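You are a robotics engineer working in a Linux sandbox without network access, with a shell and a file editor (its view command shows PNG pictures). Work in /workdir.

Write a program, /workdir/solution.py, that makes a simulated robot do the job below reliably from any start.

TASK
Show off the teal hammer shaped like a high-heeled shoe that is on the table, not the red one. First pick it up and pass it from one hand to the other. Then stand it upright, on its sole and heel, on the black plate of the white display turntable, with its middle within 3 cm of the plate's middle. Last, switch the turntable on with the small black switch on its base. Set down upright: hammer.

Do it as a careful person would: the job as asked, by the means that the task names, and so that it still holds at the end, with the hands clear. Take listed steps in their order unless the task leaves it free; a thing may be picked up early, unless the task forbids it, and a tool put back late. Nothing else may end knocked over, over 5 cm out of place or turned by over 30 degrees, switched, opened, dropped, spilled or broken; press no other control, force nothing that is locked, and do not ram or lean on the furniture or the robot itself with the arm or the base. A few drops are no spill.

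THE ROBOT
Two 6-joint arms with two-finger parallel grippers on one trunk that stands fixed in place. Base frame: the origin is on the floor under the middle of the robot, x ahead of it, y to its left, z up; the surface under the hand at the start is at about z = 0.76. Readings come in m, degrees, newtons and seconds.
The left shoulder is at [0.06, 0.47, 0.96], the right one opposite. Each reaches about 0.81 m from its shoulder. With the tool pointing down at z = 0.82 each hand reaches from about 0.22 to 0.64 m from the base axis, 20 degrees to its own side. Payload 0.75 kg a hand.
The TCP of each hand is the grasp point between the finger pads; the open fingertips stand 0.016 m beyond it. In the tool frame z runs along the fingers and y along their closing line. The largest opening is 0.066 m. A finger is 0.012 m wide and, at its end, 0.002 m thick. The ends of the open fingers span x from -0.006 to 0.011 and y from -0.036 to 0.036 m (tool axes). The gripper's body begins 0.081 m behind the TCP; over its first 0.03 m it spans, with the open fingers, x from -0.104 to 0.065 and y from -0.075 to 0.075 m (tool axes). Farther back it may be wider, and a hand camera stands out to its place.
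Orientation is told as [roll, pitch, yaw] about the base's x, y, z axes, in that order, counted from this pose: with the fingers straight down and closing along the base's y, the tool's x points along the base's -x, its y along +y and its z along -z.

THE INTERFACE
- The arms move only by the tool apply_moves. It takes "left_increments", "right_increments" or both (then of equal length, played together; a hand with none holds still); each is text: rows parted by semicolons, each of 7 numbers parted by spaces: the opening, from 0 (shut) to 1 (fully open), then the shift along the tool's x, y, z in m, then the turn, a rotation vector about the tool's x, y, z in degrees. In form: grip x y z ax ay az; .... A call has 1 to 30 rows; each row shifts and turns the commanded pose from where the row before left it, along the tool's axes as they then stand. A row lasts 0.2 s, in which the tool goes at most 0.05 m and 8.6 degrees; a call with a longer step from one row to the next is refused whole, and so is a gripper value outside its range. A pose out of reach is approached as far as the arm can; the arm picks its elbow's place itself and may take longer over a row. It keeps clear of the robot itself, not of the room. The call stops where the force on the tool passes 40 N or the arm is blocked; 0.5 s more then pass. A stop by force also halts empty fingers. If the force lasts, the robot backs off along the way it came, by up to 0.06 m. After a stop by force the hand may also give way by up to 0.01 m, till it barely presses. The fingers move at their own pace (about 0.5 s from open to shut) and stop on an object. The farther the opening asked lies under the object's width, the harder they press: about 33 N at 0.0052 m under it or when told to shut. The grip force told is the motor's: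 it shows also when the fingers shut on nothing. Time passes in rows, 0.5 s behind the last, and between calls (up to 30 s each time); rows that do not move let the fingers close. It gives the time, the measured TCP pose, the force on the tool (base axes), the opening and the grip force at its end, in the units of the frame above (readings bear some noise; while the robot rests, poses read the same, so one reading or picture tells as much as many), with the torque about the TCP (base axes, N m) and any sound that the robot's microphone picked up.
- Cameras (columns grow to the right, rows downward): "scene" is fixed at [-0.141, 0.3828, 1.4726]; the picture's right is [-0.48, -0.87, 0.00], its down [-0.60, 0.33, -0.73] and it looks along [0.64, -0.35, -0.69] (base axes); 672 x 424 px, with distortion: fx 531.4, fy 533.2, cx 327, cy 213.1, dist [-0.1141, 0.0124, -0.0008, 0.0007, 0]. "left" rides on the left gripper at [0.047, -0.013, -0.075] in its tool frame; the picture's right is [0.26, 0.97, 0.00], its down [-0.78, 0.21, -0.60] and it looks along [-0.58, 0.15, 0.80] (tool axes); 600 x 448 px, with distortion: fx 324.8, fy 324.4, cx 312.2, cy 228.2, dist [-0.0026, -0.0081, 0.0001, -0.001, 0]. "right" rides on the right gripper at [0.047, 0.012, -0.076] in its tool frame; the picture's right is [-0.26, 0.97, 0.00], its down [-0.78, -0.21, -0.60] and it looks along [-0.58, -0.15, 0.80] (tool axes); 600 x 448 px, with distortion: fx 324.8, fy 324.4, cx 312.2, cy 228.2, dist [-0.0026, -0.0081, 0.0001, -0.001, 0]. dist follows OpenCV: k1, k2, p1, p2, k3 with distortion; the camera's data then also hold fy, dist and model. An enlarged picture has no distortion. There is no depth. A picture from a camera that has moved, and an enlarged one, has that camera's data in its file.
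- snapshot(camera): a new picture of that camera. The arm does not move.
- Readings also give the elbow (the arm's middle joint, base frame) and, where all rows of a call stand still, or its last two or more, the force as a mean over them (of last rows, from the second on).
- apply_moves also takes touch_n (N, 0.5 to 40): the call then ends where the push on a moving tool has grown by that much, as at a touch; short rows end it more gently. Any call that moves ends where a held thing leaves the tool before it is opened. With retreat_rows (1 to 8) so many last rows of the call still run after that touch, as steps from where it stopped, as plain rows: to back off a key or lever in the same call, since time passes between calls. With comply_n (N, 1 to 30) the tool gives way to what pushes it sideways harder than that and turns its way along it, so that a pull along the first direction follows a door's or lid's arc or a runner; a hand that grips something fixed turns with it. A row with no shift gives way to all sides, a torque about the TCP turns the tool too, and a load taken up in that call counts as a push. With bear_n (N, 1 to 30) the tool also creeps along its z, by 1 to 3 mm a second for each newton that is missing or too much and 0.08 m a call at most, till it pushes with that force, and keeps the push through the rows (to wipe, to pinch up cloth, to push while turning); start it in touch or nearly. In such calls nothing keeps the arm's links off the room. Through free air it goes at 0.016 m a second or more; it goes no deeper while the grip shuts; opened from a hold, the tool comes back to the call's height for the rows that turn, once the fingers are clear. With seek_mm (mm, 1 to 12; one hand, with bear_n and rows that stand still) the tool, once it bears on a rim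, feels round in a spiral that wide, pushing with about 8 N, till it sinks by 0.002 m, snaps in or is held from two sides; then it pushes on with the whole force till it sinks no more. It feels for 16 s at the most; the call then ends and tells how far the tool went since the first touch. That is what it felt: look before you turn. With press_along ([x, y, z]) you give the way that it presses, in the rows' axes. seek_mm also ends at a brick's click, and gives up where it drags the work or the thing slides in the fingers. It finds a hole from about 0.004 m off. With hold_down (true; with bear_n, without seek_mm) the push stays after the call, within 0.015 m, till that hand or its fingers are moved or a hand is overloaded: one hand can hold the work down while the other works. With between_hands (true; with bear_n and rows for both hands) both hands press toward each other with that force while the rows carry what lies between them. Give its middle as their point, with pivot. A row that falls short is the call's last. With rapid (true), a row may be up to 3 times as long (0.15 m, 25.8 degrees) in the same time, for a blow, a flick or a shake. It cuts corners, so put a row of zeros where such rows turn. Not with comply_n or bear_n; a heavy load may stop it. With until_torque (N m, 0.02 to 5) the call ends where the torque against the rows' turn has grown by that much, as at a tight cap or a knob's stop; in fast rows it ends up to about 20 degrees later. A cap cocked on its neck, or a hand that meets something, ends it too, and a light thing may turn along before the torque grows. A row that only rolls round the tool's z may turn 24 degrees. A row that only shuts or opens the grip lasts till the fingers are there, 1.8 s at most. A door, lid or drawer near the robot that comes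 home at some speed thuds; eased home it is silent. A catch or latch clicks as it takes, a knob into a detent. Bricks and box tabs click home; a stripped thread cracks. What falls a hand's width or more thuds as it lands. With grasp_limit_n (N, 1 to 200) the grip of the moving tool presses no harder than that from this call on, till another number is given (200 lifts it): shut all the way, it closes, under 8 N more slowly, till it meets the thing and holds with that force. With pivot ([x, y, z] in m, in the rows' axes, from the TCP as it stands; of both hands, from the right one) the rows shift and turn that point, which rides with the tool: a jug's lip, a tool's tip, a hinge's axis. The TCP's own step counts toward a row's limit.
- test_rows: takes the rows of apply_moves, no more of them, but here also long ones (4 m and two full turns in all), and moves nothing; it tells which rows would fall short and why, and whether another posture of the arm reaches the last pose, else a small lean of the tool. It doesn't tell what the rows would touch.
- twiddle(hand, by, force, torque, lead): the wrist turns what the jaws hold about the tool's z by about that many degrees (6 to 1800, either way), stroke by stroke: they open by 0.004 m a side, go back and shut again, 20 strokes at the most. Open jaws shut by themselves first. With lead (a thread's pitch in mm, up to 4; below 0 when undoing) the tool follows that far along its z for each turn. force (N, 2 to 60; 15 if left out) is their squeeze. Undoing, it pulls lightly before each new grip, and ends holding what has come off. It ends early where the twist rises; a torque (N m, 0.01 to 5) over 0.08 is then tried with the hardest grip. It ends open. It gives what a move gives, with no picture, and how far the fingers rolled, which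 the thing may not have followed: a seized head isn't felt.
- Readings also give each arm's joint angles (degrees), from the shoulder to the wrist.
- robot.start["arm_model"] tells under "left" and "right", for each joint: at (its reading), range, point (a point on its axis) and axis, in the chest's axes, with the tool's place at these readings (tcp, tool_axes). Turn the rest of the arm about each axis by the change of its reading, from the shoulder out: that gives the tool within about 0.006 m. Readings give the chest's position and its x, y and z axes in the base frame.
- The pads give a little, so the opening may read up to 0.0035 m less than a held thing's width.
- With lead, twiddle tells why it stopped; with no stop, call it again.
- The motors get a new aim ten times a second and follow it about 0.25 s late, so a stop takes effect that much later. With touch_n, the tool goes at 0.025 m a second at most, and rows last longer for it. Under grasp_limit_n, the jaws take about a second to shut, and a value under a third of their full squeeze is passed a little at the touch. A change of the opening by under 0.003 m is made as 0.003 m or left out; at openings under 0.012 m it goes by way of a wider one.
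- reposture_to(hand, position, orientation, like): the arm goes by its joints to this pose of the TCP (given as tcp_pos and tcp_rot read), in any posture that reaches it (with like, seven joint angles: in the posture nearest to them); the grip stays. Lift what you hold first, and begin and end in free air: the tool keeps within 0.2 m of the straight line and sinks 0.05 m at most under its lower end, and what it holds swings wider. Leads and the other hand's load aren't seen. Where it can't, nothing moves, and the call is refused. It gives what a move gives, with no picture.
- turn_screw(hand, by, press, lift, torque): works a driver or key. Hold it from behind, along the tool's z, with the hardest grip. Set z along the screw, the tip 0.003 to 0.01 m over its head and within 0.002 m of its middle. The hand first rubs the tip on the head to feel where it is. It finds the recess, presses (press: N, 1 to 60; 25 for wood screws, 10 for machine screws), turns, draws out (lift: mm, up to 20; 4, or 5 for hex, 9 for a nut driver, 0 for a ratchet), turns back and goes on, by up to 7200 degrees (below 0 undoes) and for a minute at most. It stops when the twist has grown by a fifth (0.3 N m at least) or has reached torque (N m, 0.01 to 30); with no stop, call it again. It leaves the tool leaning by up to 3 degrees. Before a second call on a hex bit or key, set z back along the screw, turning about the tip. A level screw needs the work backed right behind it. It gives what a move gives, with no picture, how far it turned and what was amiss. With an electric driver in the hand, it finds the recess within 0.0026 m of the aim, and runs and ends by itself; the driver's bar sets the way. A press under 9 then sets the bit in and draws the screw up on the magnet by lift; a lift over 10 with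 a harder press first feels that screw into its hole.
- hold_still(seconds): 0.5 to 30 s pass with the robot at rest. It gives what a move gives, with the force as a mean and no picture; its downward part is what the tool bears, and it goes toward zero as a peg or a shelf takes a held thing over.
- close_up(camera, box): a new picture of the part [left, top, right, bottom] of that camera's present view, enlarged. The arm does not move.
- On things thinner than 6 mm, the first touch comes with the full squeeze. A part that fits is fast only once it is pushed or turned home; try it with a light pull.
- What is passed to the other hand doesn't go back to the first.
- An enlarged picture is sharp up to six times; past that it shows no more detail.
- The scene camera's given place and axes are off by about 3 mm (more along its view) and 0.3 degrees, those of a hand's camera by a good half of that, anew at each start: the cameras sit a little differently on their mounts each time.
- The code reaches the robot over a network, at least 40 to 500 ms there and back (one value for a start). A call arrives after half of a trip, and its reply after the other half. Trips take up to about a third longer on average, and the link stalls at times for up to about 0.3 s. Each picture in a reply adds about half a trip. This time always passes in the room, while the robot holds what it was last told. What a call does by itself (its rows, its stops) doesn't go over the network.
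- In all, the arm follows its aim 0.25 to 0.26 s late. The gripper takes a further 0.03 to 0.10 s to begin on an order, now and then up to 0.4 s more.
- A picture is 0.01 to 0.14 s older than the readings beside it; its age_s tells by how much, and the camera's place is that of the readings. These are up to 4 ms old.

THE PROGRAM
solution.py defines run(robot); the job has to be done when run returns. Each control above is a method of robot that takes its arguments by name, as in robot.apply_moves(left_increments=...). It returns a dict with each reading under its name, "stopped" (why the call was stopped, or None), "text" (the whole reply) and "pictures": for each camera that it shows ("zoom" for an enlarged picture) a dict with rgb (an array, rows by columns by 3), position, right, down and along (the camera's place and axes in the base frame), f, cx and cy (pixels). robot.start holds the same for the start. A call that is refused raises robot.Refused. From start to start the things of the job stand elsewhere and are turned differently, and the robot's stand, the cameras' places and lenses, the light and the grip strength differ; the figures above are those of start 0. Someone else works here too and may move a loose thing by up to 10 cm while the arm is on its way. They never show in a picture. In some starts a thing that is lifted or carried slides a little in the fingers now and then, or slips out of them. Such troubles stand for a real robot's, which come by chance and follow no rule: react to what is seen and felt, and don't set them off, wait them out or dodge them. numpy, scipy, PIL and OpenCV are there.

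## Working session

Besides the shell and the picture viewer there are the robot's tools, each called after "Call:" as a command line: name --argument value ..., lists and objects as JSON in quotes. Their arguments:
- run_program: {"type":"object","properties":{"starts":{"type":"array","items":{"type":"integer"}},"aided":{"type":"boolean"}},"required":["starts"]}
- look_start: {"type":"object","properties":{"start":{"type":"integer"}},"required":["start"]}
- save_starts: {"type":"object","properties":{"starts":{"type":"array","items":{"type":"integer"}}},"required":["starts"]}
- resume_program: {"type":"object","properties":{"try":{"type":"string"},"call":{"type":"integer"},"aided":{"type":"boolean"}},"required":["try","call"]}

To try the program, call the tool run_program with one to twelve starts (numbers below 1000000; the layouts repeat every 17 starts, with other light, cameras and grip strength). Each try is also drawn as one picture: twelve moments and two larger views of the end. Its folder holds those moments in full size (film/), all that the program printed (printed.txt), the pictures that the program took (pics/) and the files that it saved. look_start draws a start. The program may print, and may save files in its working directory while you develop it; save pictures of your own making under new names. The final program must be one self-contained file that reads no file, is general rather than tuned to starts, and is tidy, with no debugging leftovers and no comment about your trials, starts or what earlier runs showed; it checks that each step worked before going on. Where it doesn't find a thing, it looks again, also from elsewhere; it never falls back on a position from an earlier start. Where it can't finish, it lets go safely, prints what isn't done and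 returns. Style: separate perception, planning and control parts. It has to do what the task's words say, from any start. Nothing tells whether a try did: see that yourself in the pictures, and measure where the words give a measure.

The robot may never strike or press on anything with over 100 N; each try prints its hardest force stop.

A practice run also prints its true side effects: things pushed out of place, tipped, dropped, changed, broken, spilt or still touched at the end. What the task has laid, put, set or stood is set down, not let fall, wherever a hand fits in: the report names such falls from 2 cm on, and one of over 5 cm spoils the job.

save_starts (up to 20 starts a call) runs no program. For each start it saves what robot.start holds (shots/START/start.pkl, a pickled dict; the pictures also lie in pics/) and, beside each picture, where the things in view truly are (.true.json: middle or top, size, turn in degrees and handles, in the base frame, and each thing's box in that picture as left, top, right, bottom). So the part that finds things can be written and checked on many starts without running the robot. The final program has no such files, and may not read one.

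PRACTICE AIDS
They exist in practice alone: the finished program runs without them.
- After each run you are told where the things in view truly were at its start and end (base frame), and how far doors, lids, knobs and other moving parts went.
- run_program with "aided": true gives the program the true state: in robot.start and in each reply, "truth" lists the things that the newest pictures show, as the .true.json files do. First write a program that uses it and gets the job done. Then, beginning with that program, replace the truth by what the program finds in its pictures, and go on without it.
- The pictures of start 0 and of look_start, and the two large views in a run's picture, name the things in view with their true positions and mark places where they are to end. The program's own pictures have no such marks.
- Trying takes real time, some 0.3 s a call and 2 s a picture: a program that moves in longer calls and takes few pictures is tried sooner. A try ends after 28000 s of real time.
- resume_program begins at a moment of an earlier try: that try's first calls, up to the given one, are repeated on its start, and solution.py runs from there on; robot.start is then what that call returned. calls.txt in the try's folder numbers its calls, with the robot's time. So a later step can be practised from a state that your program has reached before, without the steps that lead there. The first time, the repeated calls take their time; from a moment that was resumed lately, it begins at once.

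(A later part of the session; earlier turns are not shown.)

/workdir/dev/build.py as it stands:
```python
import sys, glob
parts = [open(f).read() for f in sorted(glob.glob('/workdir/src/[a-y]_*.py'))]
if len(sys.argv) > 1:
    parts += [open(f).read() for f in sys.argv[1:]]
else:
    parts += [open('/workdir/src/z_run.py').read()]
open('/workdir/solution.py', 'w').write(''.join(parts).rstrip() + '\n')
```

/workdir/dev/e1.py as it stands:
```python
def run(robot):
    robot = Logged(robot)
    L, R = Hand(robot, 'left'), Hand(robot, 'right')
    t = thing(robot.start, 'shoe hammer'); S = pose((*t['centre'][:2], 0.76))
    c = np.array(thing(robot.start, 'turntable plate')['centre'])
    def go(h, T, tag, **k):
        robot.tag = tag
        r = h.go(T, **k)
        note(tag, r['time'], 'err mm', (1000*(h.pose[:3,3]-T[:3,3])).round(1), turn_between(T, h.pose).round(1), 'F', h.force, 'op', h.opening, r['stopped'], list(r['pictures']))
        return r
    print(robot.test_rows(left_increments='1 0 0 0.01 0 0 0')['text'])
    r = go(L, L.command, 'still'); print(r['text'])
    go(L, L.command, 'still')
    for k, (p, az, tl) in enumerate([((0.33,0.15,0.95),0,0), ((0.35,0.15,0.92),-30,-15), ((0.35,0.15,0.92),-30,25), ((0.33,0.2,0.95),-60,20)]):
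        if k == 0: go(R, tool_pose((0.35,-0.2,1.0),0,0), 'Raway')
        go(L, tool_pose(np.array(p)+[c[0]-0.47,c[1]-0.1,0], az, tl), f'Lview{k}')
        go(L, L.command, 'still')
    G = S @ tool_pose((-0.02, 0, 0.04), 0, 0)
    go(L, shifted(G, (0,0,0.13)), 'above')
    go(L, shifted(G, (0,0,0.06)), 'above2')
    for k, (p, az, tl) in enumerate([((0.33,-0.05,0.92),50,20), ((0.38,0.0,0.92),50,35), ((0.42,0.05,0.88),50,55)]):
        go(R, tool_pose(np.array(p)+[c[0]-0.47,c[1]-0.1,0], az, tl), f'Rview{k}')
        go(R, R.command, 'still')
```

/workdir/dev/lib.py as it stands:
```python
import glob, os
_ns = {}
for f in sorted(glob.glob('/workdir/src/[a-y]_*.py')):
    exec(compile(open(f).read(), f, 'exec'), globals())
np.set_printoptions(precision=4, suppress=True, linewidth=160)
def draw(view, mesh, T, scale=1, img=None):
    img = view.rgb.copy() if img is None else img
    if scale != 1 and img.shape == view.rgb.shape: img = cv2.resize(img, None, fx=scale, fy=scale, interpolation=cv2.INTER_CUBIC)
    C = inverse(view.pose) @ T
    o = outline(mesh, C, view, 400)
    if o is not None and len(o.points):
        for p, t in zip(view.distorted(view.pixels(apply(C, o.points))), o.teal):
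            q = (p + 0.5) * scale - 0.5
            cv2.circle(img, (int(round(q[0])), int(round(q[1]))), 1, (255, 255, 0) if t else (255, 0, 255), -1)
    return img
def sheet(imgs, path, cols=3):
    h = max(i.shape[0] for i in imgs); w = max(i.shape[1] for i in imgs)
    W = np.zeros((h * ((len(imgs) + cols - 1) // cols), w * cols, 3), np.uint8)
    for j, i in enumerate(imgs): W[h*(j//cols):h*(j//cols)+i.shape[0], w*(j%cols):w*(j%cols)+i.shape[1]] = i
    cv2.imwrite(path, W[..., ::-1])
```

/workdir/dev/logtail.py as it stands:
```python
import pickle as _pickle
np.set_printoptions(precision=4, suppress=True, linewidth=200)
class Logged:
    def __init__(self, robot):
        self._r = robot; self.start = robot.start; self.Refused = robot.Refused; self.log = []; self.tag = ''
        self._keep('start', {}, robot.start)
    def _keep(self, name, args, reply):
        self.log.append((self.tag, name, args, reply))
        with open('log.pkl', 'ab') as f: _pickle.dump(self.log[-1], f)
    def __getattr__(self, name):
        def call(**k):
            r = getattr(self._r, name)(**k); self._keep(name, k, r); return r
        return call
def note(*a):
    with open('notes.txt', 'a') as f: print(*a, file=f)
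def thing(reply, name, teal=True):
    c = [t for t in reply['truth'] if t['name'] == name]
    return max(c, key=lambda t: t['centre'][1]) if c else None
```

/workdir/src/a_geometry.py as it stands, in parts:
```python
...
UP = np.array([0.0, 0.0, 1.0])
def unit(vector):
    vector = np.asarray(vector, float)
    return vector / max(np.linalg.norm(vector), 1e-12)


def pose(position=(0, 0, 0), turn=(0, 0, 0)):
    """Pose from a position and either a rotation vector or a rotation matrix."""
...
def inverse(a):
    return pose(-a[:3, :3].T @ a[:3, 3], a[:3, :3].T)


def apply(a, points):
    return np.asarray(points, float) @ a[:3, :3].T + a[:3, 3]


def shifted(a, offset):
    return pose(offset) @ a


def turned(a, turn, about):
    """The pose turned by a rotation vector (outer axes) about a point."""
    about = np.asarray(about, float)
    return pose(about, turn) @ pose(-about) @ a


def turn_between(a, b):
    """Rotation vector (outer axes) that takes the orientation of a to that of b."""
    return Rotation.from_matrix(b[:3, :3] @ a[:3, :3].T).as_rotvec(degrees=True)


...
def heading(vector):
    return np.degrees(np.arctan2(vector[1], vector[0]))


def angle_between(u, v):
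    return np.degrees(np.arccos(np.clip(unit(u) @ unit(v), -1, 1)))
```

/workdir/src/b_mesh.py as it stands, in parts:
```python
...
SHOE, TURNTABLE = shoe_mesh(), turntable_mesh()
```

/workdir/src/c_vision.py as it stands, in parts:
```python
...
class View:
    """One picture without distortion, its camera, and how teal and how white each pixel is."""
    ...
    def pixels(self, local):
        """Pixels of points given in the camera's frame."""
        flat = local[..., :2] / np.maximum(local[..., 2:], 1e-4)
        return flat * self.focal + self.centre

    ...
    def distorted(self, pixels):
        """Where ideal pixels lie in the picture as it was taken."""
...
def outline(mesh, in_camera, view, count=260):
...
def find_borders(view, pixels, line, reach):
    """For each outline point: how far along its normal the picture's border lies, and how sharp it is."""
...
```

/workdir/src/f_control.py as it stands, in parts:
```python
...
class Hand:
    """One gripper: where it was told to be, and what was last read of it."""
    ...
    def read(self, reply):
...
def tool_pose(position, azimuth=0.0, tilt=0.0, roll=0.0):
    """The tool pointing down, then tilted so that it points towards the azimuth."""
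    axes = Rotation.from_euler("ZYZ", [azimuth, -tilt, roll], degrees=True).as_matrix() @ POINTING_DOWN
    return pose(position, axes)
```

Call:
run_program --starts '[0]' --aided true

```text
start 0: the program ran to its end; ended at 32 s after 20 calls; force stops 0; side effects: none; picture: runs/004_start0/film.png
truly, at the start (base frame, m): shoe hammer middle [0.384, 0.336, 0.798], turned 0.0 degrees; turntable top top [0.47, 0.1, 0.801], turned 180.0 degrees; turntable switch middle [0.375, 0.101, 0.784], turned to -10.0 degrees (shut -10.0, open 10.0); turntable plate middle [0.47, 0.1, 0.797], turned to 0.0 degrees (shut 0.0, open 360.0); display turntable middle [0.45, 0.1, 0.776], turned 180.0 degrees; shoe hammer middle [0.435, -0.24, 0.798], turned 0.0 degrees; stock box lid middle [0.4, -0.426, 0.815], turned -89.0 degrees
truly, at the end (base frame, m): shoe hammer middle [0.384, 0.336, 0.798], turned 0.0 degrees; turntable top top [0.47, 0.1, 0.801], turned 180.0 degrees; turntable switch middle [0.375, 0.101, 0.784], turned to -10.0 degrees (shut -10.0, open 10.0); turntable plate middle [0.47, 0.1, 0.797], turned to 0.0 degrees (shut 0.0, open 360.0); display turntable middle [0.45, 0.1, 0.776], turned 180.0 degrees; shoe hammer middle [0.435, -0.24, 0.798], turned 0.0 degrees
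truly, parts that move: turntable switch turns from -10 (shut) to 10 (open) degrees: -10 at the start, -10 to -10 on the way, -10 at the end; turntable plate turns from 0 (shut) to 360 (open) degrees: 0 at the start, 0 to 0 on the way, 0 at the end
every row is in reach
time: 1.4
left_tcp_pos: [0.2946, 0.3347, 1.0495]
left_tcp_rot: [0.1, 0.4, -0.1]
left_wrist_force: [0.7, -0.1, 1.3]
left_mean force: [1.24, -0.5, 1.42]
left_wrist_torque: [0.05, 0.26, 0.03]
left_opening: 0.066
left_grip_force: 0.0
left_joint angles: [29.9, -16.4, 0.0, 109.4, 0.1, 87.5, 29.8]
left_elbow: [0.0361, 0.484, 1.265]
right_tcp_pos: [0.3534, -0.0181, 0.981]
right_tcp_rot: [-0.7, 0.4, 0.2]
right_wrist_force: [-5.9, -8.0, -3.5]
right_mean force: [-5.2, -8.29, -4.04]
right_wrist_torque: [0.08, -0.15, 0.0]
right_opening: 0.066
right_grip_force: 0.1
right_joint angles: [57.0, 41.6, 0.0, 41.5, 0.0, 97.7, 56.8]
right_elbow: [0.1929, -0.2648, 1.145]
left joints allow a turn about the tool's z of: [200.0, -140.0]
chest position: [-0.0, -0.0002, 0.96]
chest axes: [[1.0, 0.0, 0.0], [0.0, 1.0, 0.0], [0.0, 0.0, 1.0]]
```

```bash
cd /workdir; d=$(ls -d runs/* | tail -1); cat $d/notes.txt; ls $d/pics | head -20
```

```text
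still 1.4 err mm [0. 0. 0.] [0. 0. 0.] F [ 0.7 -0.1  1.3] op 0.066 None []
still 2.6 err mm [0. 0. 0.] [0. 0. 0.] F [ 2.1 -0.1  0.7] op 0.066 None []
Raway 4.7 err mm [-0.3  2.9 -8.9] [-0.6  0.7 -0.1] F [12.9 12.   3.8] op 0.066 None []
Lview0 7.1 err mm [-0.2  2.9  1.5] [ 0.5  0.4 -0.1] F [-10.3  13.   -1.4] op 0.066 None []
still 8.2 err mm [0.2 1.9 1.2] [ 0.5  0.4 -0.1] F [-9.8 12.9 -0.8] op 0.066 None []
Lview1 10.2 err mm [0.2 2.  0.8] [ 0.2 -0.5  0.3] F [-14.2  13.9  -3.1] op 0.066 None []
still 11.4 err mm [0.8 2.3 0.8] [ 0.2 -0.3  0.2] F [-9.6  8.6 -0.3] op 0.066 None []
Lview2 13.6 err mm [ 2.2  1.  -9.5] [1.3 0.8 0.2] F [ 11.2 -11.9  -1.4] op 0.066 None []
still 14.7 err mm [ 2.1  0.8 -9.4] [1.4 0.6 0.1] F [  9.8 -12.3  -1.1] op 0.066 None []
Lview3 16.7 err mm [ 2.1 -2.8 -7.2] [0.9 0.3 0.3] F [ 11.2 -11.1  -1.6] op 0.066 None []
still 17.9 err mm [ 1.  -2.  -7.5] [ 1.   0.5 -0.3] F [ 10.7 -11.8  -1.5] op 0.066 None []
above 20.7 err mm [-2.3  0.3  0.3] [-0.1 -0.3 -0.4] F [-13.    5.8  -3. ] op 0.066 None []
above2 22.1 err mm [ 1.6 -0.9  5.8] [-0.3 -0.7 -0. ] F [ 2.5 -0.4  6.8] op 0.066 None []
Rview0 24.7 err mm [ 0.  -4.5  5.2] [ 0.2 -0.1 -0.4] F [ -8.3 -14.1  -0.4] op 0.066 None []
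still 26.0 err mm [ 0.2 -3.5  5.4] [ 0.3 -0.3 -0.3] F [ -7.  -12.9  -0.2] op 0.066 None []
Rview1 27.6 err mm [-3.6 -4.3  4.1] [0.  0.3 0.2] F [ -9.3 -15.    1.1] op 0.066 None []
still 28.7 err mm [-3.  -3.6  4.3] [0.3 0.2 0.2] F [ -8.3 -13.7   0.5] op 0.066 None []
Rview2 30.8 err mm [ 0.9 -3.1  7.5] [ 0.3 -0.1 -0.5] F [-7.6 -9.3  8.5] op 0.066 None []
still 32.0 err mm [ 1.2 -2.7  7.9] [ 0.3 -0.5 -0.2] F [-5.9 -8.5  8.4] op 0.066 None []
000_left.json
000_left.png
000_right.json
000_right.png
000_scene.json
000_scene.png
```

```bash
cd /workdir; python3 - <<'EOF'
s=open('dev/e1.py').read()
s=s.replace("        return r\n","        if 'view' in tag or 'above' in tag: robot.snapshot(camera=h.side)\n        return r\n")
s=s.replace("    print(robot.test_rows(left_increments='1 0 0 0.01 0 0 0')['text'])\n    r = go(L, L.command, 'still'); print(r['text'])\n    go(L, L.command, 'still')\n","")
s=s.replace("        go(L, L.command, 'still')\n","").replace("        go(R, R.command, 'still')\n","")
s+="    r = robot.snapshot(camera='scene'); note(r.keys())\n"
open('dev/e1.py','w').write(s)
EOF
cat >> src/c_vision.py <<'EOF'
@dataclass
class Fit:
    """Where a thing was seen, and how well its outline met the picture."""
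    pose: np.ndarray
    match: float            # share of the outline that lies on a border in the picture
    spread: float           # uncertainty of the position in m


def align(mesh, guess, views, shift=0.03, turn=15.0, reaches=(12, 9, 6, 4, 3, 2.5, 2.5)):
    """Move a thing's pose till its outline lies on the borders in the views.

    shift (m) and turn tell how far the guess may be off along and about the base's axes.
    """
    middle = (mesh.vertices.min(0) + mesh.vertices.max(0)) / 2
    scale = np.concatenate([np.broadcast_to(shift, 3), np.broadcast_to(turn, 3)])
    current, match, normal_matrix = guess, 0.0, np.eye(6)
    for reach in reaches:
        pivot = apply(current, middle)
        slopes, gaps, sharp = [np.zeros((0, 6))], [np.zeros(0)], [np.zeros(0)]
        for view in views:
            to_camera = inverse(view.pose)
            line = outline(mesh, to_camera @ current, view)
            if line is None or not len(line.points):
                continue
            points = apply(current, line.points)
            local = apply(to_camera, points)
            gap, sharpness = find_borders(view, view.pixels(local), line, reach)
            flat = line.normals * view.focal / local[:, 2:]
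            push = np.column_stack([flat, -np.sum(flat * local[:, :2], 1) / local[:, 2]]) @ view.pose[:3, :3].T
            slopes.append(np.hstack([push, np.radians(np.cross(points - pivot, push))]) * scale)
            gaps.append(gap)
            sharp.append(sharpness)
        slopes, gaps, sharp = map(np.concatenate, (slopes, gaps, sharp))
        if len(gaps) < 15:
            return Fit(guess, 0.0, np.inf)
        drift = np.concatenate([pivot - apply(guess, middle), turn_between(guess, current)]) / scale
        step = np.zeros(6)
        for tolerance in reach * np.array([1.0, 0.6, 0.4, 0.3]):
            weights = np.clip(sharp / 0.15 - 0.5, 0, 1) / (1 + ((gaps - slopes @ step) / tolerance) ** 2) ** 2
            weighted = slopes.T * weights / (2.0 * reach) ** 2 * 4
            normal_matrix = weighted @ slopes + np.eye(6)
            step = np.linalg.solve(normal_matrix, weighted @ gaps - drift)
        match = np.mean((sharp > 0.1) & (np.abs(gaps - slopes @ step) < 0.7 * reach))
        current = shifted(turned(current, (step * scale)[3:], pivot), (step * scale)[:3])
    variance = np.diag(np.linalg.inv(normal_matrix)) * scale ** 2
    return Fit(current, match, np.sqrt(variance[:3].sum()))


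EOF
cat >> dev/lib.py <<'EOF'
import pickle
def load(d):
    out=[]
    with open(d+'/log.pkl','rb') as f:
        while True:
            try: out.append(pickle.load(f))
            except EOFError: return out
def thing(reply, name):
    c = [t for t in reply['truth'] if t['name'] == name]
    return max(c, key=lambda t: t['centre'][1]) if c else None
def last(k=1): return sorted(glob.glob('/workdir/runs/*'), key=os.path.getmtime)[-k]
def text(img, s):
    cv2.putText(img, s, (5, 18), cv2.FONT_HERSHEY_SIMPLEX, 0.55, (255, 255, 0), 1, cv2.LINE_AA); return img
EOF
python3 dev/build.py dev/logtail.py dev/e1.py
```

```text
(no output)
```

Call:
run_program --starts '[0,8]' --aided true

```text
start 0: the program ran to its end; ended at 28 s after 20 calls; force stops 0; side effects: none; picture: runs/005_start0/film.png
truly, at the start (base frame, m): shoe hammer middle [0.384, 0.336, 0.798], turned 0.0 degrees; turntable top top [0.47, 0.1, 0.801], turned 180.0 degrees; turntable switch middle [0.375, 0.101, 0.784], turned to -10.0 degrees (shut -10.0, open 10.0); turntable plate middle [0.47, 0.1, 0.797], turned to 0.0 degrees (shut 0.0, open 360.0); display turntable middle [0.45, 0.1, 0.776], turned 180.0 degrees; shoe hammer middle [0.435, -0.24, 0.798], turned 0.0 degrees; stock box lid middle [0.4, -0.426, 0.815], turned -89.0 degrees
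truly, at the end (base frame, m): shoe hammer middle [0.384, 0.336, 0.798], turned 0.0 degrees; turntable top top [0.47, 0.1, 0.801], turned 180.0 degrees; turntable switch middle [0.375, 0.101, 0.784], turned to -10.0 degrees (shut -10.0, open 10.0); turntable plate middle [0.47, 0.1, 0.797], turned to 0.0 degrees (shut 0.0, open 360.0); display turntable middle [0.45, 0.1, 0.776], turned 180.0 degrees; shoe hammer middle [0.435, -0.24, 0.798], turned 0.0 degrees
truly, parts that move: turntable switch turns from -10 (shut) to 10 (open) degrees: -10 at the start, -10 to -10 on the way, -10 at the end; turntable plate turns from 0 (shut) to 360 (open) degrees: 0 at the start, 0 to 0 on the way, 0 at the end

start 8: the program ran to its end; ended at 18 s after 20 calls; force stops 0; side effects: none; picture: runs/005_start8/film.png
truly, at the start (base frame, m): shoe hammer middle [0.369, 0.334, 0.798], turned 0.0 degrees; turntable top top [0.47, 0.05, 0.801], turned 180.0 degrees; turntable switch middle [0.375, 0.051, 0.784], turned to -10.0 degrees (shut -10.0, open 10.0); turntable plate middle [0.47, 0.05, 0.797], turned to 0.0 degrees (shut 0.0, open 360.0); display turntable middle [0.45, 0.05, 0.776], turned 180.0 degrees; shoe hammer middle [0.372, -0.21, 0.798], turned 0.0 degrees
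truly, at the end (base frame, m): shoe hammer middle [0.345, 0.275, 0.798], turned 14.0 degrees; turntable top top [0.47, 0.05, 0.801], turned 180.0 degrees; turntable switch middle [0.375, 0.051, 0.784], turned to -10.0 degrees (shut -10.0, open 10.0); turntable plate middle [0.47, 0.05, 0.797], turned to 0.0 degrees (shut 0.0, open 360.0); display turntable middle [0.45, 0.05, 0.776], turned 180.0 degrees; shoe hammer middle [0.372, -0.21, 0.798], turned 0.0 degrees; stock box lid middle [0.52, 0.745, 0.815], turned -98.0 degrees
truly, parts that move: turntable switch turns from -10 (shut) to 10 (open) degrees: -10 at the start, -10 to -10 on the way, -10 at the end; turntable plate turns from 0 (shut) to 360 (open) degrees: 0 at the start, 0 to 0 on the way, 0 at the end
```

```bash
cd /workdir; cat > dev/a1.py <<'EOF'
import sys; sys.path.insert(0,'/workdir/dev')
from lib import *
for d in sys.argv[1:]:
  log=load(d); st=log[0][3]
  S=pose((*thing(st,'shoe hammer')['centre'][:2],0.76)); T=pose((*thing(st,'turntable plate')['centre'][:2],0.76),(0,0,180))
  ims=[]
  for tag,name,args,r in log:
    if name!='snapshot': continue
    cam=args['camera']; v=View(r['pictures'][cam]); mesh,G=(SHOE,S) if 'above' in tag else (TURNTABLE,T)
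    best=None
    for a in np.arange(-6,7,2):
      for b in np.arange(-6,7,2):
        g=turned(G,v.pose[:3,:3]@[a,b,0],v.pose[:3,3]); f=align(mesh,g,[v],0.02,4,(10,6,4))
        if best is None or f.match>best.match: best=f
    f=align(mesh,best.pose,[v],0.02,8,(4,3,3,2.5,2.5))
    E=G@inverse(f.pose)   # read -> true
    h=Hand.__new__(Hand); h.side=cam
    if cam!='scene':
        h.read(mv if False else [x[3] for x in log if x[0]==tag and x[1]=='apply_moves'][-1]); tp=E@h.pose
        print(tag,'match %.2f spread %.4f'%(f.match,f.spread),'tcp err mm',(1000*(tp[:3,3]-h.pose[:3,3])).round(1),'rot',turn_between(h.pose,tp).round(1),'tool',(h.pose[:3,:3].T@turn_between(h.pose,tp)).round(1),h.joints)
    im=draw(v,mesh,f.pose); ims.append(text(im,tag)[:448,:600])
  sheet(ims[:9],'dev/o.png')
EOF
python3 dev/a1.py runs/005_start8 runs/005_start0; tail -1 runs/005_start0/notes.txt
```

```text
Lview0 match 0.79 spread 0.0037 tcp err mm [ 2.2  7.3 -0.2] rot [ 0.3  0.8 -4.8] tool [-0.3  0.8  4.8] [53.6 21.2  0.  81.8 -0.2 77.5 53.7]
Lview1 match 0.93 spread 0.0023 tcp err mm [ 3.3  6.3 -1.7] rot [-0.8  0.9 -4.2] tool [0.1 0.4 4.3] [50.  35.4  0.  65.1  4.5 93.3 19.8]
Lview2 match 0.99 spread 0.0019 tcp err mm [3.4 4.6 0.2] rot [ 2.2  0.6 -4.2] tool [0.2 1.5 4.6] [ 56.5  14.9   0.  103.3 -16.8  42.3  37.1]
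Lview3 match 0.96 spread 0.0025 tcp err mm [5.7 3.5 0.8] rot [ 1.6 -0.4 -4.5] tool [0.4 1.1 4.6] [ 48.1   4.6   0.  109.7   5.2  47.  -14.8]
above match 1.00 spread 0.0024 tcp err mm [-1.3  5.6  1.4] rot [ 0.2  0.  -4.7] tool [-0.2  0.   4.7] [ 25.5  -1.1   0.  117.5   0.3  63.8  24.8]
above2 match 0.48 spread 0.0052 tcp err mm [ 5.3 38.6  3.6] rot [ 3.  -3.5 -7. ] tool [-2.9 -3.4  7.1] [ 25.2   5.    0.  123.6   0.3  50.6  24.8]
Rview0 match 0.94 spread 0.0025 tcp err mm [7.6 3.7 6. ] rot [ 2.   3.3 -5. ] tool [-1.8  0.6  6. ] [ 54.4  11.    0.  104.   -2.1  44.2   6.2]
Rview1 match 0.98 spread 0.0025 tcp err mm [3.8 5.3 5.1] rot [ 2.4  3.6 -5.4] tool [-0.5  0.4  6.9] [ 53.4  16.6   0.  101.1  -3.6  27.6   5.8]
Rview2 match 0.00 spread inf tcp err mm [-2.3 -1.5 -7.6] rot [-3.4  4.2  3.1] tool [-3.   5.4 -1.2] [ 53.4  24.7   0.  101.5 -39.2   4.3  41.5]
Lview0 match 0.73 spread 0.0039 tcp err mm [ 1.1  2.2 -1.4] rot [-2.3  3.   1. ] tool [ 2.4  3.  -1. ] [49.6 14.1  0.  92.9  0.  73.8 49.5]
Lview1 match 0.94 spread 0.0024 tcp err mm [ 1.5  0.7 -2.8] rot [-2.7  2.8  1.3] tool [ 3.9  1.1 -0.3] [46.  27.9  0.  78.8  3.7 87.9 15.7]
Lview2 match 0.97 spread 0.0020 tcp err mm [ 4.4  4.1 -1.6] rot [-1.2  3.3  1.8] tool [ 1.8  2.3 -2.7] [ 51.7   8.2   0.  112.7 -14.6  38.5  31.6]
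Lview3 match 0.95 spread 0.0028 tcp err mm [6.4 0.1 1.9] rot [-1.6  2.7  1.7] tool [ 2.4  0.  -2.6] [ 42.   -1.3   0.  117.2   7.8  45.9 -22.5]
above match 0.97 spread 0.0019 tcp err mm [ 0.7 -0.5  1.2] rot [-2.6  1.   1.6] tool [ 2.6  0.9 -1.6] [ 23.9   0.    0.  115.4   0.2  64.6  23.7]
above2 match 0.95 spread 0.0010 tcp err mm [0.8 0.8 0.7] rot [-2.1  0.6  2.1] tool [ 2.   0.6 -2.1] [ 24.    6.4   0.  121.4   0.   51.6  23.9]
Rview0 match 0.86 spread 0.0039 tcp err mm [ 0.6 -0.   6.9] rot [ 1.4  3.4 -3.5] tool [-2.1  1.1  4.5] [58.  18.4  0.  93.6 -4.  48.  10.8]
Rview1 match 0.95 spread 0.0024 tcp err mm [ 1.6 -0.9  4.7] rot [ 1.9  4.  -3.5] tool [-1.5  1.1  5.3] [57.3 24.1  0.  90.  -7.8 31.6 12.4]
Rview2 match 0.00 spread inf tcp err mm [ 4.4  2.7 -0.1] rot [-4.1  4.4  1.3] tool [-1.4  6.  -0.2] [ 57.1  34.8   0.   89.8 -84.2   5.9  89.2]
dict_keys(['stopped', 'text', 'taken', 'truth', 'pictures'])
```

View /workdir/dev/o.png

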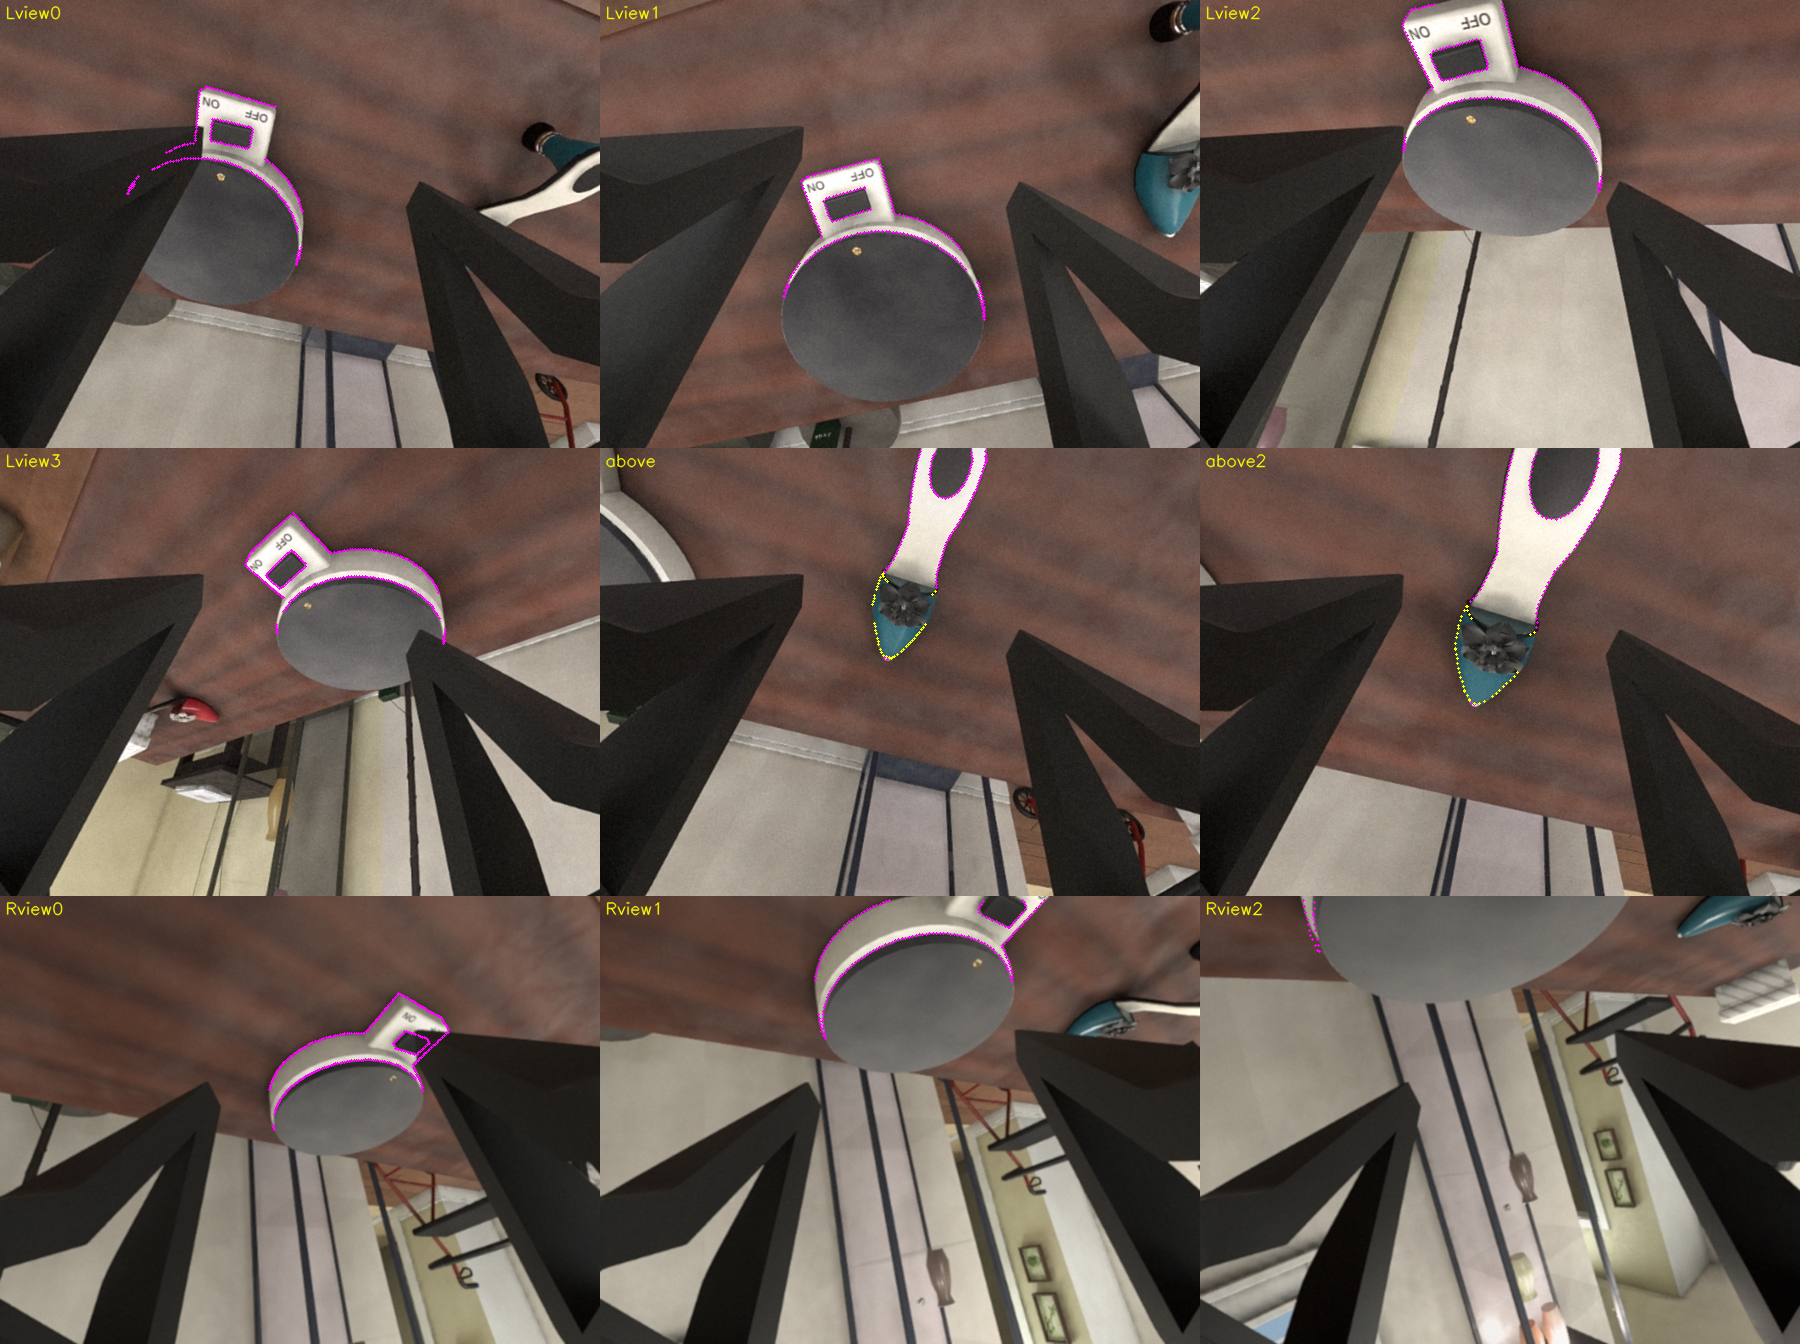

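```bash
cd /workdir; cat > src/e_kinematics.py <<'EOF'
# ======================================================================================
# Planning
# ======================================================================================

class Kinematics:
    """Closed-form model of one arm with its elbow up."""

    def __init__(self, start, side):
        model = start["arm_model"][side]
        points = np.array(model["point"]) @ np.array(start["chest axes"]) + start["chest position"]
        self.shoulder = points[1]
        self.upper = np.linalg.norm(points[3] - points[1])
        self.fore = np.linalg.norm(points[5] - points[3])
        self.hand = np.linalg.norm(np.array(model["tcp"]) - model["point"][5])

    def solve(self, tool):
        """Elbow, wrist, and the angles (shoulder, elbow, forearm roll, wrist bend, wrist roll), or None."""
        wrist = tool[:3, 3] - self.hand * tool[:3, 2]
        reach = wrist - self.shoulder
        span = np.linalg.norm(reach)
        if not 0.1 < span < self.upper + self.fore:
            return None
        out = unit(reach * [1, 1, 0])
        side = np.cross(UP, out)
        lean = np.arctan2(reach @ out, reach[2]) - np.arccos(
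            (self.upper ** 2 + span ** 2 - self.fore ** 2) / (2 * self.upper * span))
        elbow = self.shoulder + self.upper * (np.sin(lean) * out + np.cos(lean) * UP)
        fore = unit(wrist - elbow)
        local = np.array([np.cross(side, fore), side, fore]) @ tool[:3, :3]
        roll, bend, twist = np.degrees([np.arctan2(local[1, 2], local[0, 2]), np.arccos(np.clip(local[2, 2], -1, 1)),
                                        np.arctan2(local[2, 1], -local[2, 0])])
        return elbow, wrist, np.array([np.degrees(lean), angle_between(elbow - self.shoulder, fore), roll, bend, twist])


EOF
cat > dev/k1.py <<'EOF'
import sys; sys.path.insert(0,'/workdir/dev')
from lib import *
log=load('runs/005_start0'); st=log[0][3]
K={s:Kinematics(st,s) for s in ('left','right')}
print(vars(K['left']))
for tag,name,args,r in log[1:12:2]+log[-7:-1:2]:
    if name!='apply_moves': continue
    s='left' if 'left_increments' in args else 'right'
    h=Hand.__new__(Hand);h.side=s;h.read(r); e,w,q=K[s].solve(h.pose)
    print(tag,h.joints,q.round(1),(e-r[s+'_elbow']).round(4))
for tag,name,args,r in log[2:12:2]:
    if name!='apply_moves': continue
    s='left' if 'left_increments' in args else 'right'
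    h=Hand.__new__(Hand);h.side=s;h.read(r); e,w,q=K[s].solve(h.pose)
    print(tag,h.joints,q.round(1),(e-r[s+'_elbow']).round(4))
def Q(s,T):
    r=K[s].solve(T); return None if r is None else r[2].round(0)
print('place')
for c in [(0.47,0.05),(0.47,0.15),(0.52,0.05),(0.55,0.2)]:
    az=heading(np.array(c)-[0.06,-0.47])
    for b in (20,30,40,50,60,70):
        S=pose((*c,0.801),(0,0,az))@pose((0.013,0,0)); print(c,b,Q('right',S@tool_pose((-0.062,0,0.066),0,b)),end='; ')
    print()
print('handover')
for p in [(0.38,0.05,0.9),(0.42,0.1,0.88),(0.40,0.0,0.92)]:
  for az in (60,75,90):
    for pitch in (0,15):
        S=pose(p,(0,0,az))@pose(turn=(0,pitch,0)); print(p,az,pitch,Q('left',S@tool_pose((-0.018,0,0.035),0,-25)),Q('right',S@tool_pose((-0.062,0,0.066),0,50)))
EOF
python3 dev/k1.py
```

```text
{'shoulder': array([0.06  , 0.4698, 0.96  ]), 'upper': np.float64(0.30582316786012137), 'fore': np.float64(0.29996323108007755), 'hand': np.float64(0.1998062561583095)}
Raway [43.   9.2  0.  90.8  0.1 80.9 42.9] [20.4 79.5  0.1 80.9 43. ] [ 0.0002 -0.0006 -0.0004]
Rview0 [58.  18.4  0.  93.6 -4.  48.  10.8] [29.6 82.4 -3.9 48.  10.9] [0.0001 0.0002 0.    ]
Rview1 [57.3 24.1  0.  90.  -7.8 31.6 12.4] [35.3 78.7 -7.8 31.6 12.5] [ 0.0004 -0.0004 -0.0004]
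Rview2 [ 57.1  34.8   0.   89.8 -84.2   5.9  89.2] [ 46.   78.7 -84.9   5.8  89.9] [-0.0005 -0.0005  0.0005]
Lview0 [49.6 14.1  0.  92.9  0.  73.8 49.5] [ 25.3  81.7   0.   73.7 -49.5] [-0.0002  0.0002 -0.0006]
Lview1 [46.  27.9  0.  78.8  3.7 87.9 15.7] [ 39.   67.7  -3.7  87.8 -15.6] [-0.0004 -0.      0.0004]
Lview2 [ 51.7   8.2   0.  112.7 -14.6  38.5  31.6] [ 19.4 101.5  14.7  38.5 -31.7] [-0.0002 -0.0002  0.0004]
Lview3 [ 42.   -1.3   0.  117.2   7.8  45.9 -22.5] [  9.9 106.1  -7.8  45.8  22.5] [-0.0001 -0.0004  0.0003]
above [ 23.9   0.    0.  115.4   0.2  64.6  23.7] [ 11.1 104.3  -0.2  64.5 -23.8] [0.0001 0.0001 0.0002]
place
(0.47, 0.05) 20 [56. 48. -0. 56.  0.]; (0.47, 0.05) 30 [51. 62. -0. 38.  0.]; (0.47, 0.05) 40 [47. 73. -0. 20.  0.]; (0.47, 0.05) 50 [46. 81. -0.  4.  0.]; (0.47, 0.05) 60 [  46.   87. -180.   13.  180.]; (0.47, 0.05) 70 [  49.   91. -180.   29.  180.]; 
(0.47, 0.15) 20 None; (0.47, 0.15) 30 [74. 16. -0. 60.  0.]; (0.47, 0.15) 40 [64. 40. -0. 36.  0.]; (0.47, 0.15) 50 [60. 53. -0. 17.  0.]; (0.47, 0.15) 60 [  59.   61. -177.    0.  177.]; (0.47, 0.15) 70 [  60.   66. -180.   16.  180.]; 
(0.52, 0.05) 20 [66. 30. -0. 64.  0.]; (0.52, 0.05) 30 [57. 49. -0. 44.  0.]; (0.52, 0.05) 40 [53. 62. -0. 26.  0.]; (0.52, 0.05) 50 [51. 71. -0.  8.  0.]; (0.52, 0.05) 60 [  51.   78. -180.    8.  180.]; (0.52, 0.05) 70 [  53.   82. -180.   24.  180.]; 
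(0.55, 0.2) 20 None; (0.55, 0.2) 30 None; (0.55, 0.2) 40 None; (0.55, 0.2) 50 None; (0.55, 0.2) 60 None; (0.55, 0.2) 70 [81. 23. -0.  6.  0.]; 
handover
(0.38, 0.05, 0.9) 60 0 [ 44.  58. -25.  72. -99.] [ 25.  93.   9.  12. -11.]
(0.38, 0.05, 0.9) 60 15 [ 43.  65. -42.  70. -85.] [32. 72.  2. 40. -3.]
(0.38, 0.05, 0.9) 75 0 [  41.   64.  -24.   64. -113.] [ 28.  89.  52.  25. -66.]
(0.38, 0.05, 0.9) 75 15 [ 37.  74. -44.  57. -95.] [ 34.  70.  18.  45. -31.]
(0.38, 0.05, 0.9) 90 0 [  38.   68.  -20.   56. -129.] [ 33.  81.  56.  42. -82.]
(0.38, 0.05, 0.9) 90 15 [  33.   82.  -42.   44. -107.] [ 38.  63.  28.  55. -53.]
(0.42, 0.1, 0.88) 60 0 [ 44.  62. -26.  72. -91.] [ 38.  77.  10.  15. -12.]
(0.42, 0.1, 0.88) 60 15 [ 45.  66. -42.  73. -78.] [46. 53.  2. 46. -4.]
(0.42, 0.1, 0.88) 75 0 [  41.   67.  -26.   63. -104.] [ 40.  73.  46.  27. -59.]
(0.42, 0.1, 0.88) 75 15 [ 39.  75. -45.  60. -86.] [ 48.  49.  16.  51. -29.]
(0.42, 0.1, 0.88) 90 0 [  38.   72.  -23.   55. -119.] [ 46.  62.  51.  44. -75.]
(0.42, 0.1, 0.88) 90 15 [ 34.  83. -46.  47. -97.] [ 54.  39.  25.  62. -48.]
(0.4, 0.0, 0.92) 60 0 [  57.   31.  -24.   84. -107.] [ 19.  98.  28.  15. -33.]
(0.4, 0.0, 0.92) 60 15 [ 53.  43. -40.  77. -95.] [ 26.  78.   7.  42. -12.]
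(0.4, 0.0, 0.92) 75 0 [  52.   40.  -21.   74. -120.] [ 22.  93.  53.  31. -71.]
(0.4, 0.0, 0.92) 75 15 [  46.   56.  -39.   63. -105.] [ 28.  75.  22.  48. -39.]
(0.4, 0.0, 0.92) 90 0 [  48.   47.  -17.   66. -135.] [ 29.  83.  56.  48. -85.]
(0.4, 0.0, 0.92) 90 15 [  41.   65.  -36.   49. -118.] [ 33.  67.  30.  58. -58.]
```

```bash
cd /workdir; cat >> src/c_vision.py <<'EOF'
def slide(mesh, guess, view, radius):
    """Slide the guess across the picture to where its outline has the most contrast."""
    in_camera = inverse(view.pose) @ guess
    line = outline(mesh, in_camera, view, 70)
    if line is None or len(line.points) < 12:
        return 0.0, guess
    local = apply(in_camera, line.points)
    step = max(1.5, radius / 12)
    grid = np.mgrid[-radius:radius + 0.1:step, -radius:radius + 0.1:step].reshape(2, -1).T
    pixels = view.distorted(view.pixels(local))
    contrast = 0
    for side in (1, -1):
        column, row = np.moveaxis((pixels - side * max(2.0, step) * line.normals)[:, None] + grid + 0.5, -1, 0).astype(int)
        column, row = np.clip(column, 0, view.size[0] - 1), np.clip(row, 0, view.size[1] - 1)
        contrast = contrast + side * np.where(line.teal[:, None], view.teal[row, column], view.white[row, column])
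    scores = np.clip(contrast, -0.4, 0.4).mean(0) / 0.4
    best = scores.argmax()
    offset = view.pose[:3, :2] @ (grid[best] / view.focal) * np.median(local[:, 2])
    return scores[best], shifted(guess, offset)


EOF
cat >> dev/logtail.py <<'EOF'
def zoom(robot, centre, half):
    v = View(robot.start['pictures']['scene']); loc = apply(inverse(v.pose), centre)
    u, w = v.distorted(v.pixels(loc[None]))[0]; a = min(half * v.focal[0] / loc[2], 211); b = a * 672 / 424
    u = np.clip(u, b, 672 - b); w = np.clip(w, a, 424 - a)
    return robot.close_up(camera='scene', box=[int(u-b), int(w-a), int(u+b), int(w+a)])
def settle(h, T, tag, tol=0.002, n=4, **k):
    h.robot.tag = tag
    r = h.go(T, **k)
    for i in range(n):
        e = T[:3,3] - h.pose[:3,3]
        if np.linalg.norm(e) < tol: break
        r = h.go(shifted(h.command, e))
    note(tag, r['time'], 'n', i, 'err', (1000*(h.pose[:3,3]-T[:3,3])).round(1), turn_between(T, h.pose).round(1), 'F', h.force, 'op', h.opening, r['stopped'], h.joints)
    return r
def track(h, guess, mesh=None):
    mesh = mesh or SHOE
    v = View(h.robot.snapshot(camera=h.side)['pictures'][h.side])
    s, g = slide(mesh, guess, v, 40)
    f = align(mesh, g, [v], 0.02, 8)
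    note('  track', h.side, round(s,2), round(f.match,2), round(f.spread,4), (1000*(f.pose[:3,3]-guess[:3,3])).round(1), turn_between(guess, f.pose).round(1))
    cv2.imwrite(f'tr_{len(h.robot.log):03d}.png', draw(v, mesh, f.pose)[..., ::-1])
    return f.pose
def grip(h, g, n=2, **k):
    h.grip = g
    r = h.robot.apply_moves(**{h.side+'_increments': ';'.join([f'{g} 0 0 0 0 0 0']*n)}, **k); h.read(r)
    note('grip', h.side, g, h.opening, r[h.side+'_grip_force'], r['stopped']); return r
def draw(view, mesh, T):
    img = view.rgb.copy(); C = inverse(view.pose) @ T; o = outline(mesh, C, view, 200)
    if o is not None:
        for p, t in zip(view.distorted(view.pixels(apply(C, o.points))), o.teal):
            cv2.circle(img, (int(round(p[0])), int(round(p[1]))), 1, (255, 255, 0) if t else (255, 0, 255), -1)
    return img
def true_shoe(robot, tag):
    r = robot.snapshot(camera='scene'); t = thing(r, 'shoe hammer'); note('  truth', tag, {k: t[k] for k in t if k not in ('name','size')}); return t
EOF
cat > dev/e2.py <<'EOF'
def run(robot):
    robot = Logged(robot)
    L, R = Hand(robot, 'left'), Hand(robot, 'right')
    zoom(robot, L.pose[:3,3]+[0,0,0.08], 0.13)
    R.go(tool_pose((0.3,-0.15,1.0),55,30))
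    GL = tool_pose((-0.020,0,0.036),0,-25); GR = tool_pose((-0.064,0,0.064),0,42)
    for k in range(2):
        t = true_shoe(robot, 'a'); S = pose((*t['centre'][:2], 0.76), (0,0,t['yaw']))
        settle(L, S@GL@pose((0,0,-0.07)), 'pre', 0.004)
    S = track(L, S)
    settle(L, S@GL@pose((0,0,-0.05)), 'pre2', 0.004)
    S = track(L, S)
    settle(L, S@GL, 'at')
    S = track(L, S)
    grip(L, 0); zoom(robot, S[:3,3]+[0,0,0.05], 0.09); true_shoe(robot, 'closed')
    held = inverse(L.pose)@track(L, S)
    settle(L, shifted(L.command,(0,0,0.08)), 'lift', 1)
    held = inverse(L.pose)@track(L, L.pose@held); true_shoe(robot, 'lifted')
    H = pose((0.40,0.08,0.90),(0,0,70))@pose(turn=(0,8,0))
    settle(L, H@inverse(held), 'carry', 0.004)
    held = inverse(L.pose)@track(L, L.pose@held); true_shoe(robot, 'carried')
    S = L.pose@held
    settle(R, S@GR@pose((0,0,-0.09)), 'Rpre', 0.004)
    S = track(R, S)
    settle(R, S@GR@pose((0,0,-0.05)), 'Rpre2', 0.004)
    S = track(R, S)
    zoom(robot, S[:3,3]+[0,0,0.1], 0.15)
    r = settle(R, S@GR, 'Rat')
    S = track(R, S)
    zoom(robot, S[:3,3]+[0,0,0.1], 0.15)
    if r['stopped']: return
    grip(R, 0); true_shoe(robot, 'both')
    grip(L, 1); true_shoe(robot, 'released')
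    held = inverse(R.pose)@track(R, S)
    L.go(L.command@pose((0,0,-0.1)))
    held = inverse(R.pose)@track(R, R.pose@held); true_shoe(robot, 'left away')
    zoom(robot, S[:3,3]+[0,0,0.05], 0.1)
    robot.hold_still(seconds=10); true_shoe(robot, 'later')
EOF
python3 dev/build.py dev/logtail.py dev/e2.py
```

```text
(no output)
```

Call:
run_program --starts '[8]' --aided true

```text
start 8: the program ran to its end; ended at 38 s after 46 calls; force stops 0; side effects: hammer shelf tipped; hammer shelf was dropped, not set down; picture: runs/006_start8/film.png
truly, at the start (base frame, m): shoe hammer middle [0.369, 0.334, 0.798], turned 0.0 degrees; turntable top top [0.47, 0.05, 0.801], turned 180.0 degrees; turntable switch middle [0.375, 0.051, 0.784], turned to -10.0 degrees (shut -10.0, open 10.0); turntable plate middle [0.47, 0.05, 0.797], turned to 0.0 degrees (shut 0.0, open 360.0); display turntable middle [0.45, 0.05, 0.776], turned 180.0 degrees; shoe hammer middle [0.372, -0.21, 0.798], turned 0.0 degrees
truly, at the end (base frame, m): shoe hammer middle [0.356, 0.103, 0.778], turned 70.0 degrees; turntable top top [0.471, 0.05, 0.801], turned 156.0 degrees; turntable switch middle [0.376, 0.048, 0.784], turned to 10.0 degrees (shut -10.0, open 10.0); turntable plate middle [0.471, 0.05, 0.797], turned to 336.0 degrees (shut 0.0, open 360.0); display turntable middle [0.451, 0.05, 0.776], turned -180.0 degrees; shoe hammer middle [0.372, -0.21, 0.798], turned 0.0 degrees
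truly, parts that move: turntable switch turns from -10 (shut) to 10 (open) degrees: -10 at the start, -10 to 10 on the way, 10 at the end; turntable plate turns from 0 (shut) to 360 (open) degrees: 0 at the start, 0 to 336 on the way, 336 at the end
```

```bash
cd /workdir; d=$(ls -d runs/* | tail -1); cat $d/notes.txt; python3 - $d <<'EOF'
import sys; sys.path.insert(0,'/workdir/dev')
from lib import *
d=sys.argv[1]
sheet([text(r['pictures']['zoom']['rgb'].copy(),tag) for tag,n,a,r in load(d) if n=='close_up'],'dev/o.png')
sheet([cv2.resize(cv2.imread(f)[...,::-1],None,fx=.66,fy=.66,interpolation=cv2.INTER_AREA) for f in sorted(glob.glob(d+'/tr_*.png'))],'dev/o2.png',4)
EOF
```

```text
  truth a {'centre': [0.369, 0.334, 0.798], 'yaw': 0.0, 'tilt': 0, 'foot_top_z': [0.76, 0.836]}
pre 4.6 n 0 err [-0.9  0.4  3. ] [ 0.1 -0.1  0.1] F [-12.7   3.9   1.9] op 0.066 None [ 18.7  23.7   0.  100.2   7.9  80.   15.7]
  truth a {'centre': [0.369, 0.334, 0.798], 'yaw': 0.0, 'tilt': 0, 'foot_top_z': [0.76, 0.836]}
pre 5.5 n 0 err [ 0.1 -0.1  2. ] [ 0.   0.  -0.1] F [-13.2   4.6   1.5] op 0.066 None [18.6 24.   0.  99.9  7.9 80.  15.5]
  track left 0.37 0.97 0.0012 [ 1.7 -3.9 -2.5] [ 1.4 -0.5  4.4]
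pre2 7.2 n 1 err [-0.7 -0.2 -0.9] [-0.4 -0.9 -0.1] F [ 4.3 -0.8  5.5] op 0.066 None [ 19.6  24.7   0.  103.7   8.9  73.9  19.8]
  track left 1.0 0.97 0.0009 [-0.7  0.1 -0. ] [-0.4  0.3  0.2]
at 9.1 n 1 err [-0.5 -0.1 -0.6] [-0.2 -0.9  0.2] F [ 4.4 -0.7  3.8] op 0.066 None [ 20.4  27.9   0.  109.8  10.4  64.8  19.1]
  track left 0.87 0.85 0.0005 [0.4 0.7 0.2] [-0.   0.1 -0. ]
grip left 0 0.0264 24.1 None
  truth closed {'centre': [0.369, 0.328, 0.798], 'yaw': -3.0, 'tilt': 0, 'foot_top_z': [0.76, 0.836]}
  track left 0.79 0.87 0.0004 [ 0.6 -6.2 -0. ] [ 0.1 -0.  -3.2]
lift 12.2 n 0 err [-4.3 -0.5 -9.9] [ 0.5  1.7 -0. ] F [ -1.6   0.2 -11.8] op 0.0267 None [ 20.7  20.    0.  107.9   9.8  77.1  21.2]
  track left 0.27 0.33 0.0024 [-5.7  1.3  0.4] [ 1.7 -2.9  0.6]
  truth lifted {'centre': [0.353, 0.329, 0.872], 'yaw': -2.0, 'tilt': 40, 'foot_top_z': [0.788, 0.955]}
carry 15.8 n 1 err [ 1.  -0.4  0.1] [ 0.7 -0.  -0.4] F [-15.   12.   -3.8] op 0.0267 None [38.3 25.6  0.  84.7 37.2 60.5 93.9]
  track left 0.35 0.26 0.0039 [-1.3 -2.1 -3. ] [ 1.1 -0.1  0.4]
  truth carried {'centre': [0.399, 0.086, 0.946], 'yaw': 69.0, 'tilt': 32, 'foot_top_z': [0.868, 1.024]}
Rpre 18.5 n 1 err [-0.2 -0.2 -1.5] [0.1 0.  0.3] F [-10.5 -13.5  -4.4] op 0.066 None [ 51.6  13.8   0.   83.   14.6  50.  -24.7]
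  track right 0.13 0.1 0.0237 [-5.3  9.8 22.6] [-1.2 -0.6 -0.8]
Rpre2 20.2 n 1 err [ 0.2 -0.5 -0.5] [ 0.1 -0.1 -0.1] F [ -9.1 -15.6  -3.9] op 0.066 None [ 55.   19.7   0.   75.3   9.5  51.3 -17.9]
  track right 0.21 0.21 0.0191 [ 0.5  8.9 16.3] [-1.  -2.4 -0.5]
Rat 22.2 n 1 err [-0.7  0.1 -0.9] [-0.1  0.   0.2] F [-10.8 -17.3  -2.6] op 0.066 None [ 57.7  27.4   0.   67.8   4.9  50.4 -14.1]
  track right 0.22 0.23 0.0172 [12.1  0.3  8.9] [ 0.1 -7.  -1. ]
grip right 0 0.0 18.4 None
  truth both {'centre': [0.4, 0.084, 0.947], 'yaw': 69.0, 'tilt': 32, 'foot_top_z': [0.869, 1.025]}
grip left 1 0.0657 0.1 None
  truth released {'centre': [0.356, 0.103, 0.778], 'yaw': 70.0, 'tilt': 107, 'foot_top_z': [0.735, 0.82]}
  track right 0.04 0.0 0.0346 [ 0.3 -3.2 -7.6] [-0. -0.  0.]
  track right 0.04 0.0 0.0346 [-7.1  4.6  0.7] [ 0.  0. -0.]
  truth left away {'centre': [0.356, 0.103, 0.778], 'yaw': 70.0, 'tilt': 107, 'foot_top_z': [0.735, 0.82]}
  truth later {'centre': [0.356, 0.103, 0.778], 'yaw': 70.0, 'tilt': 107, 'foot_top_z': [0.735, 0.82]}
```

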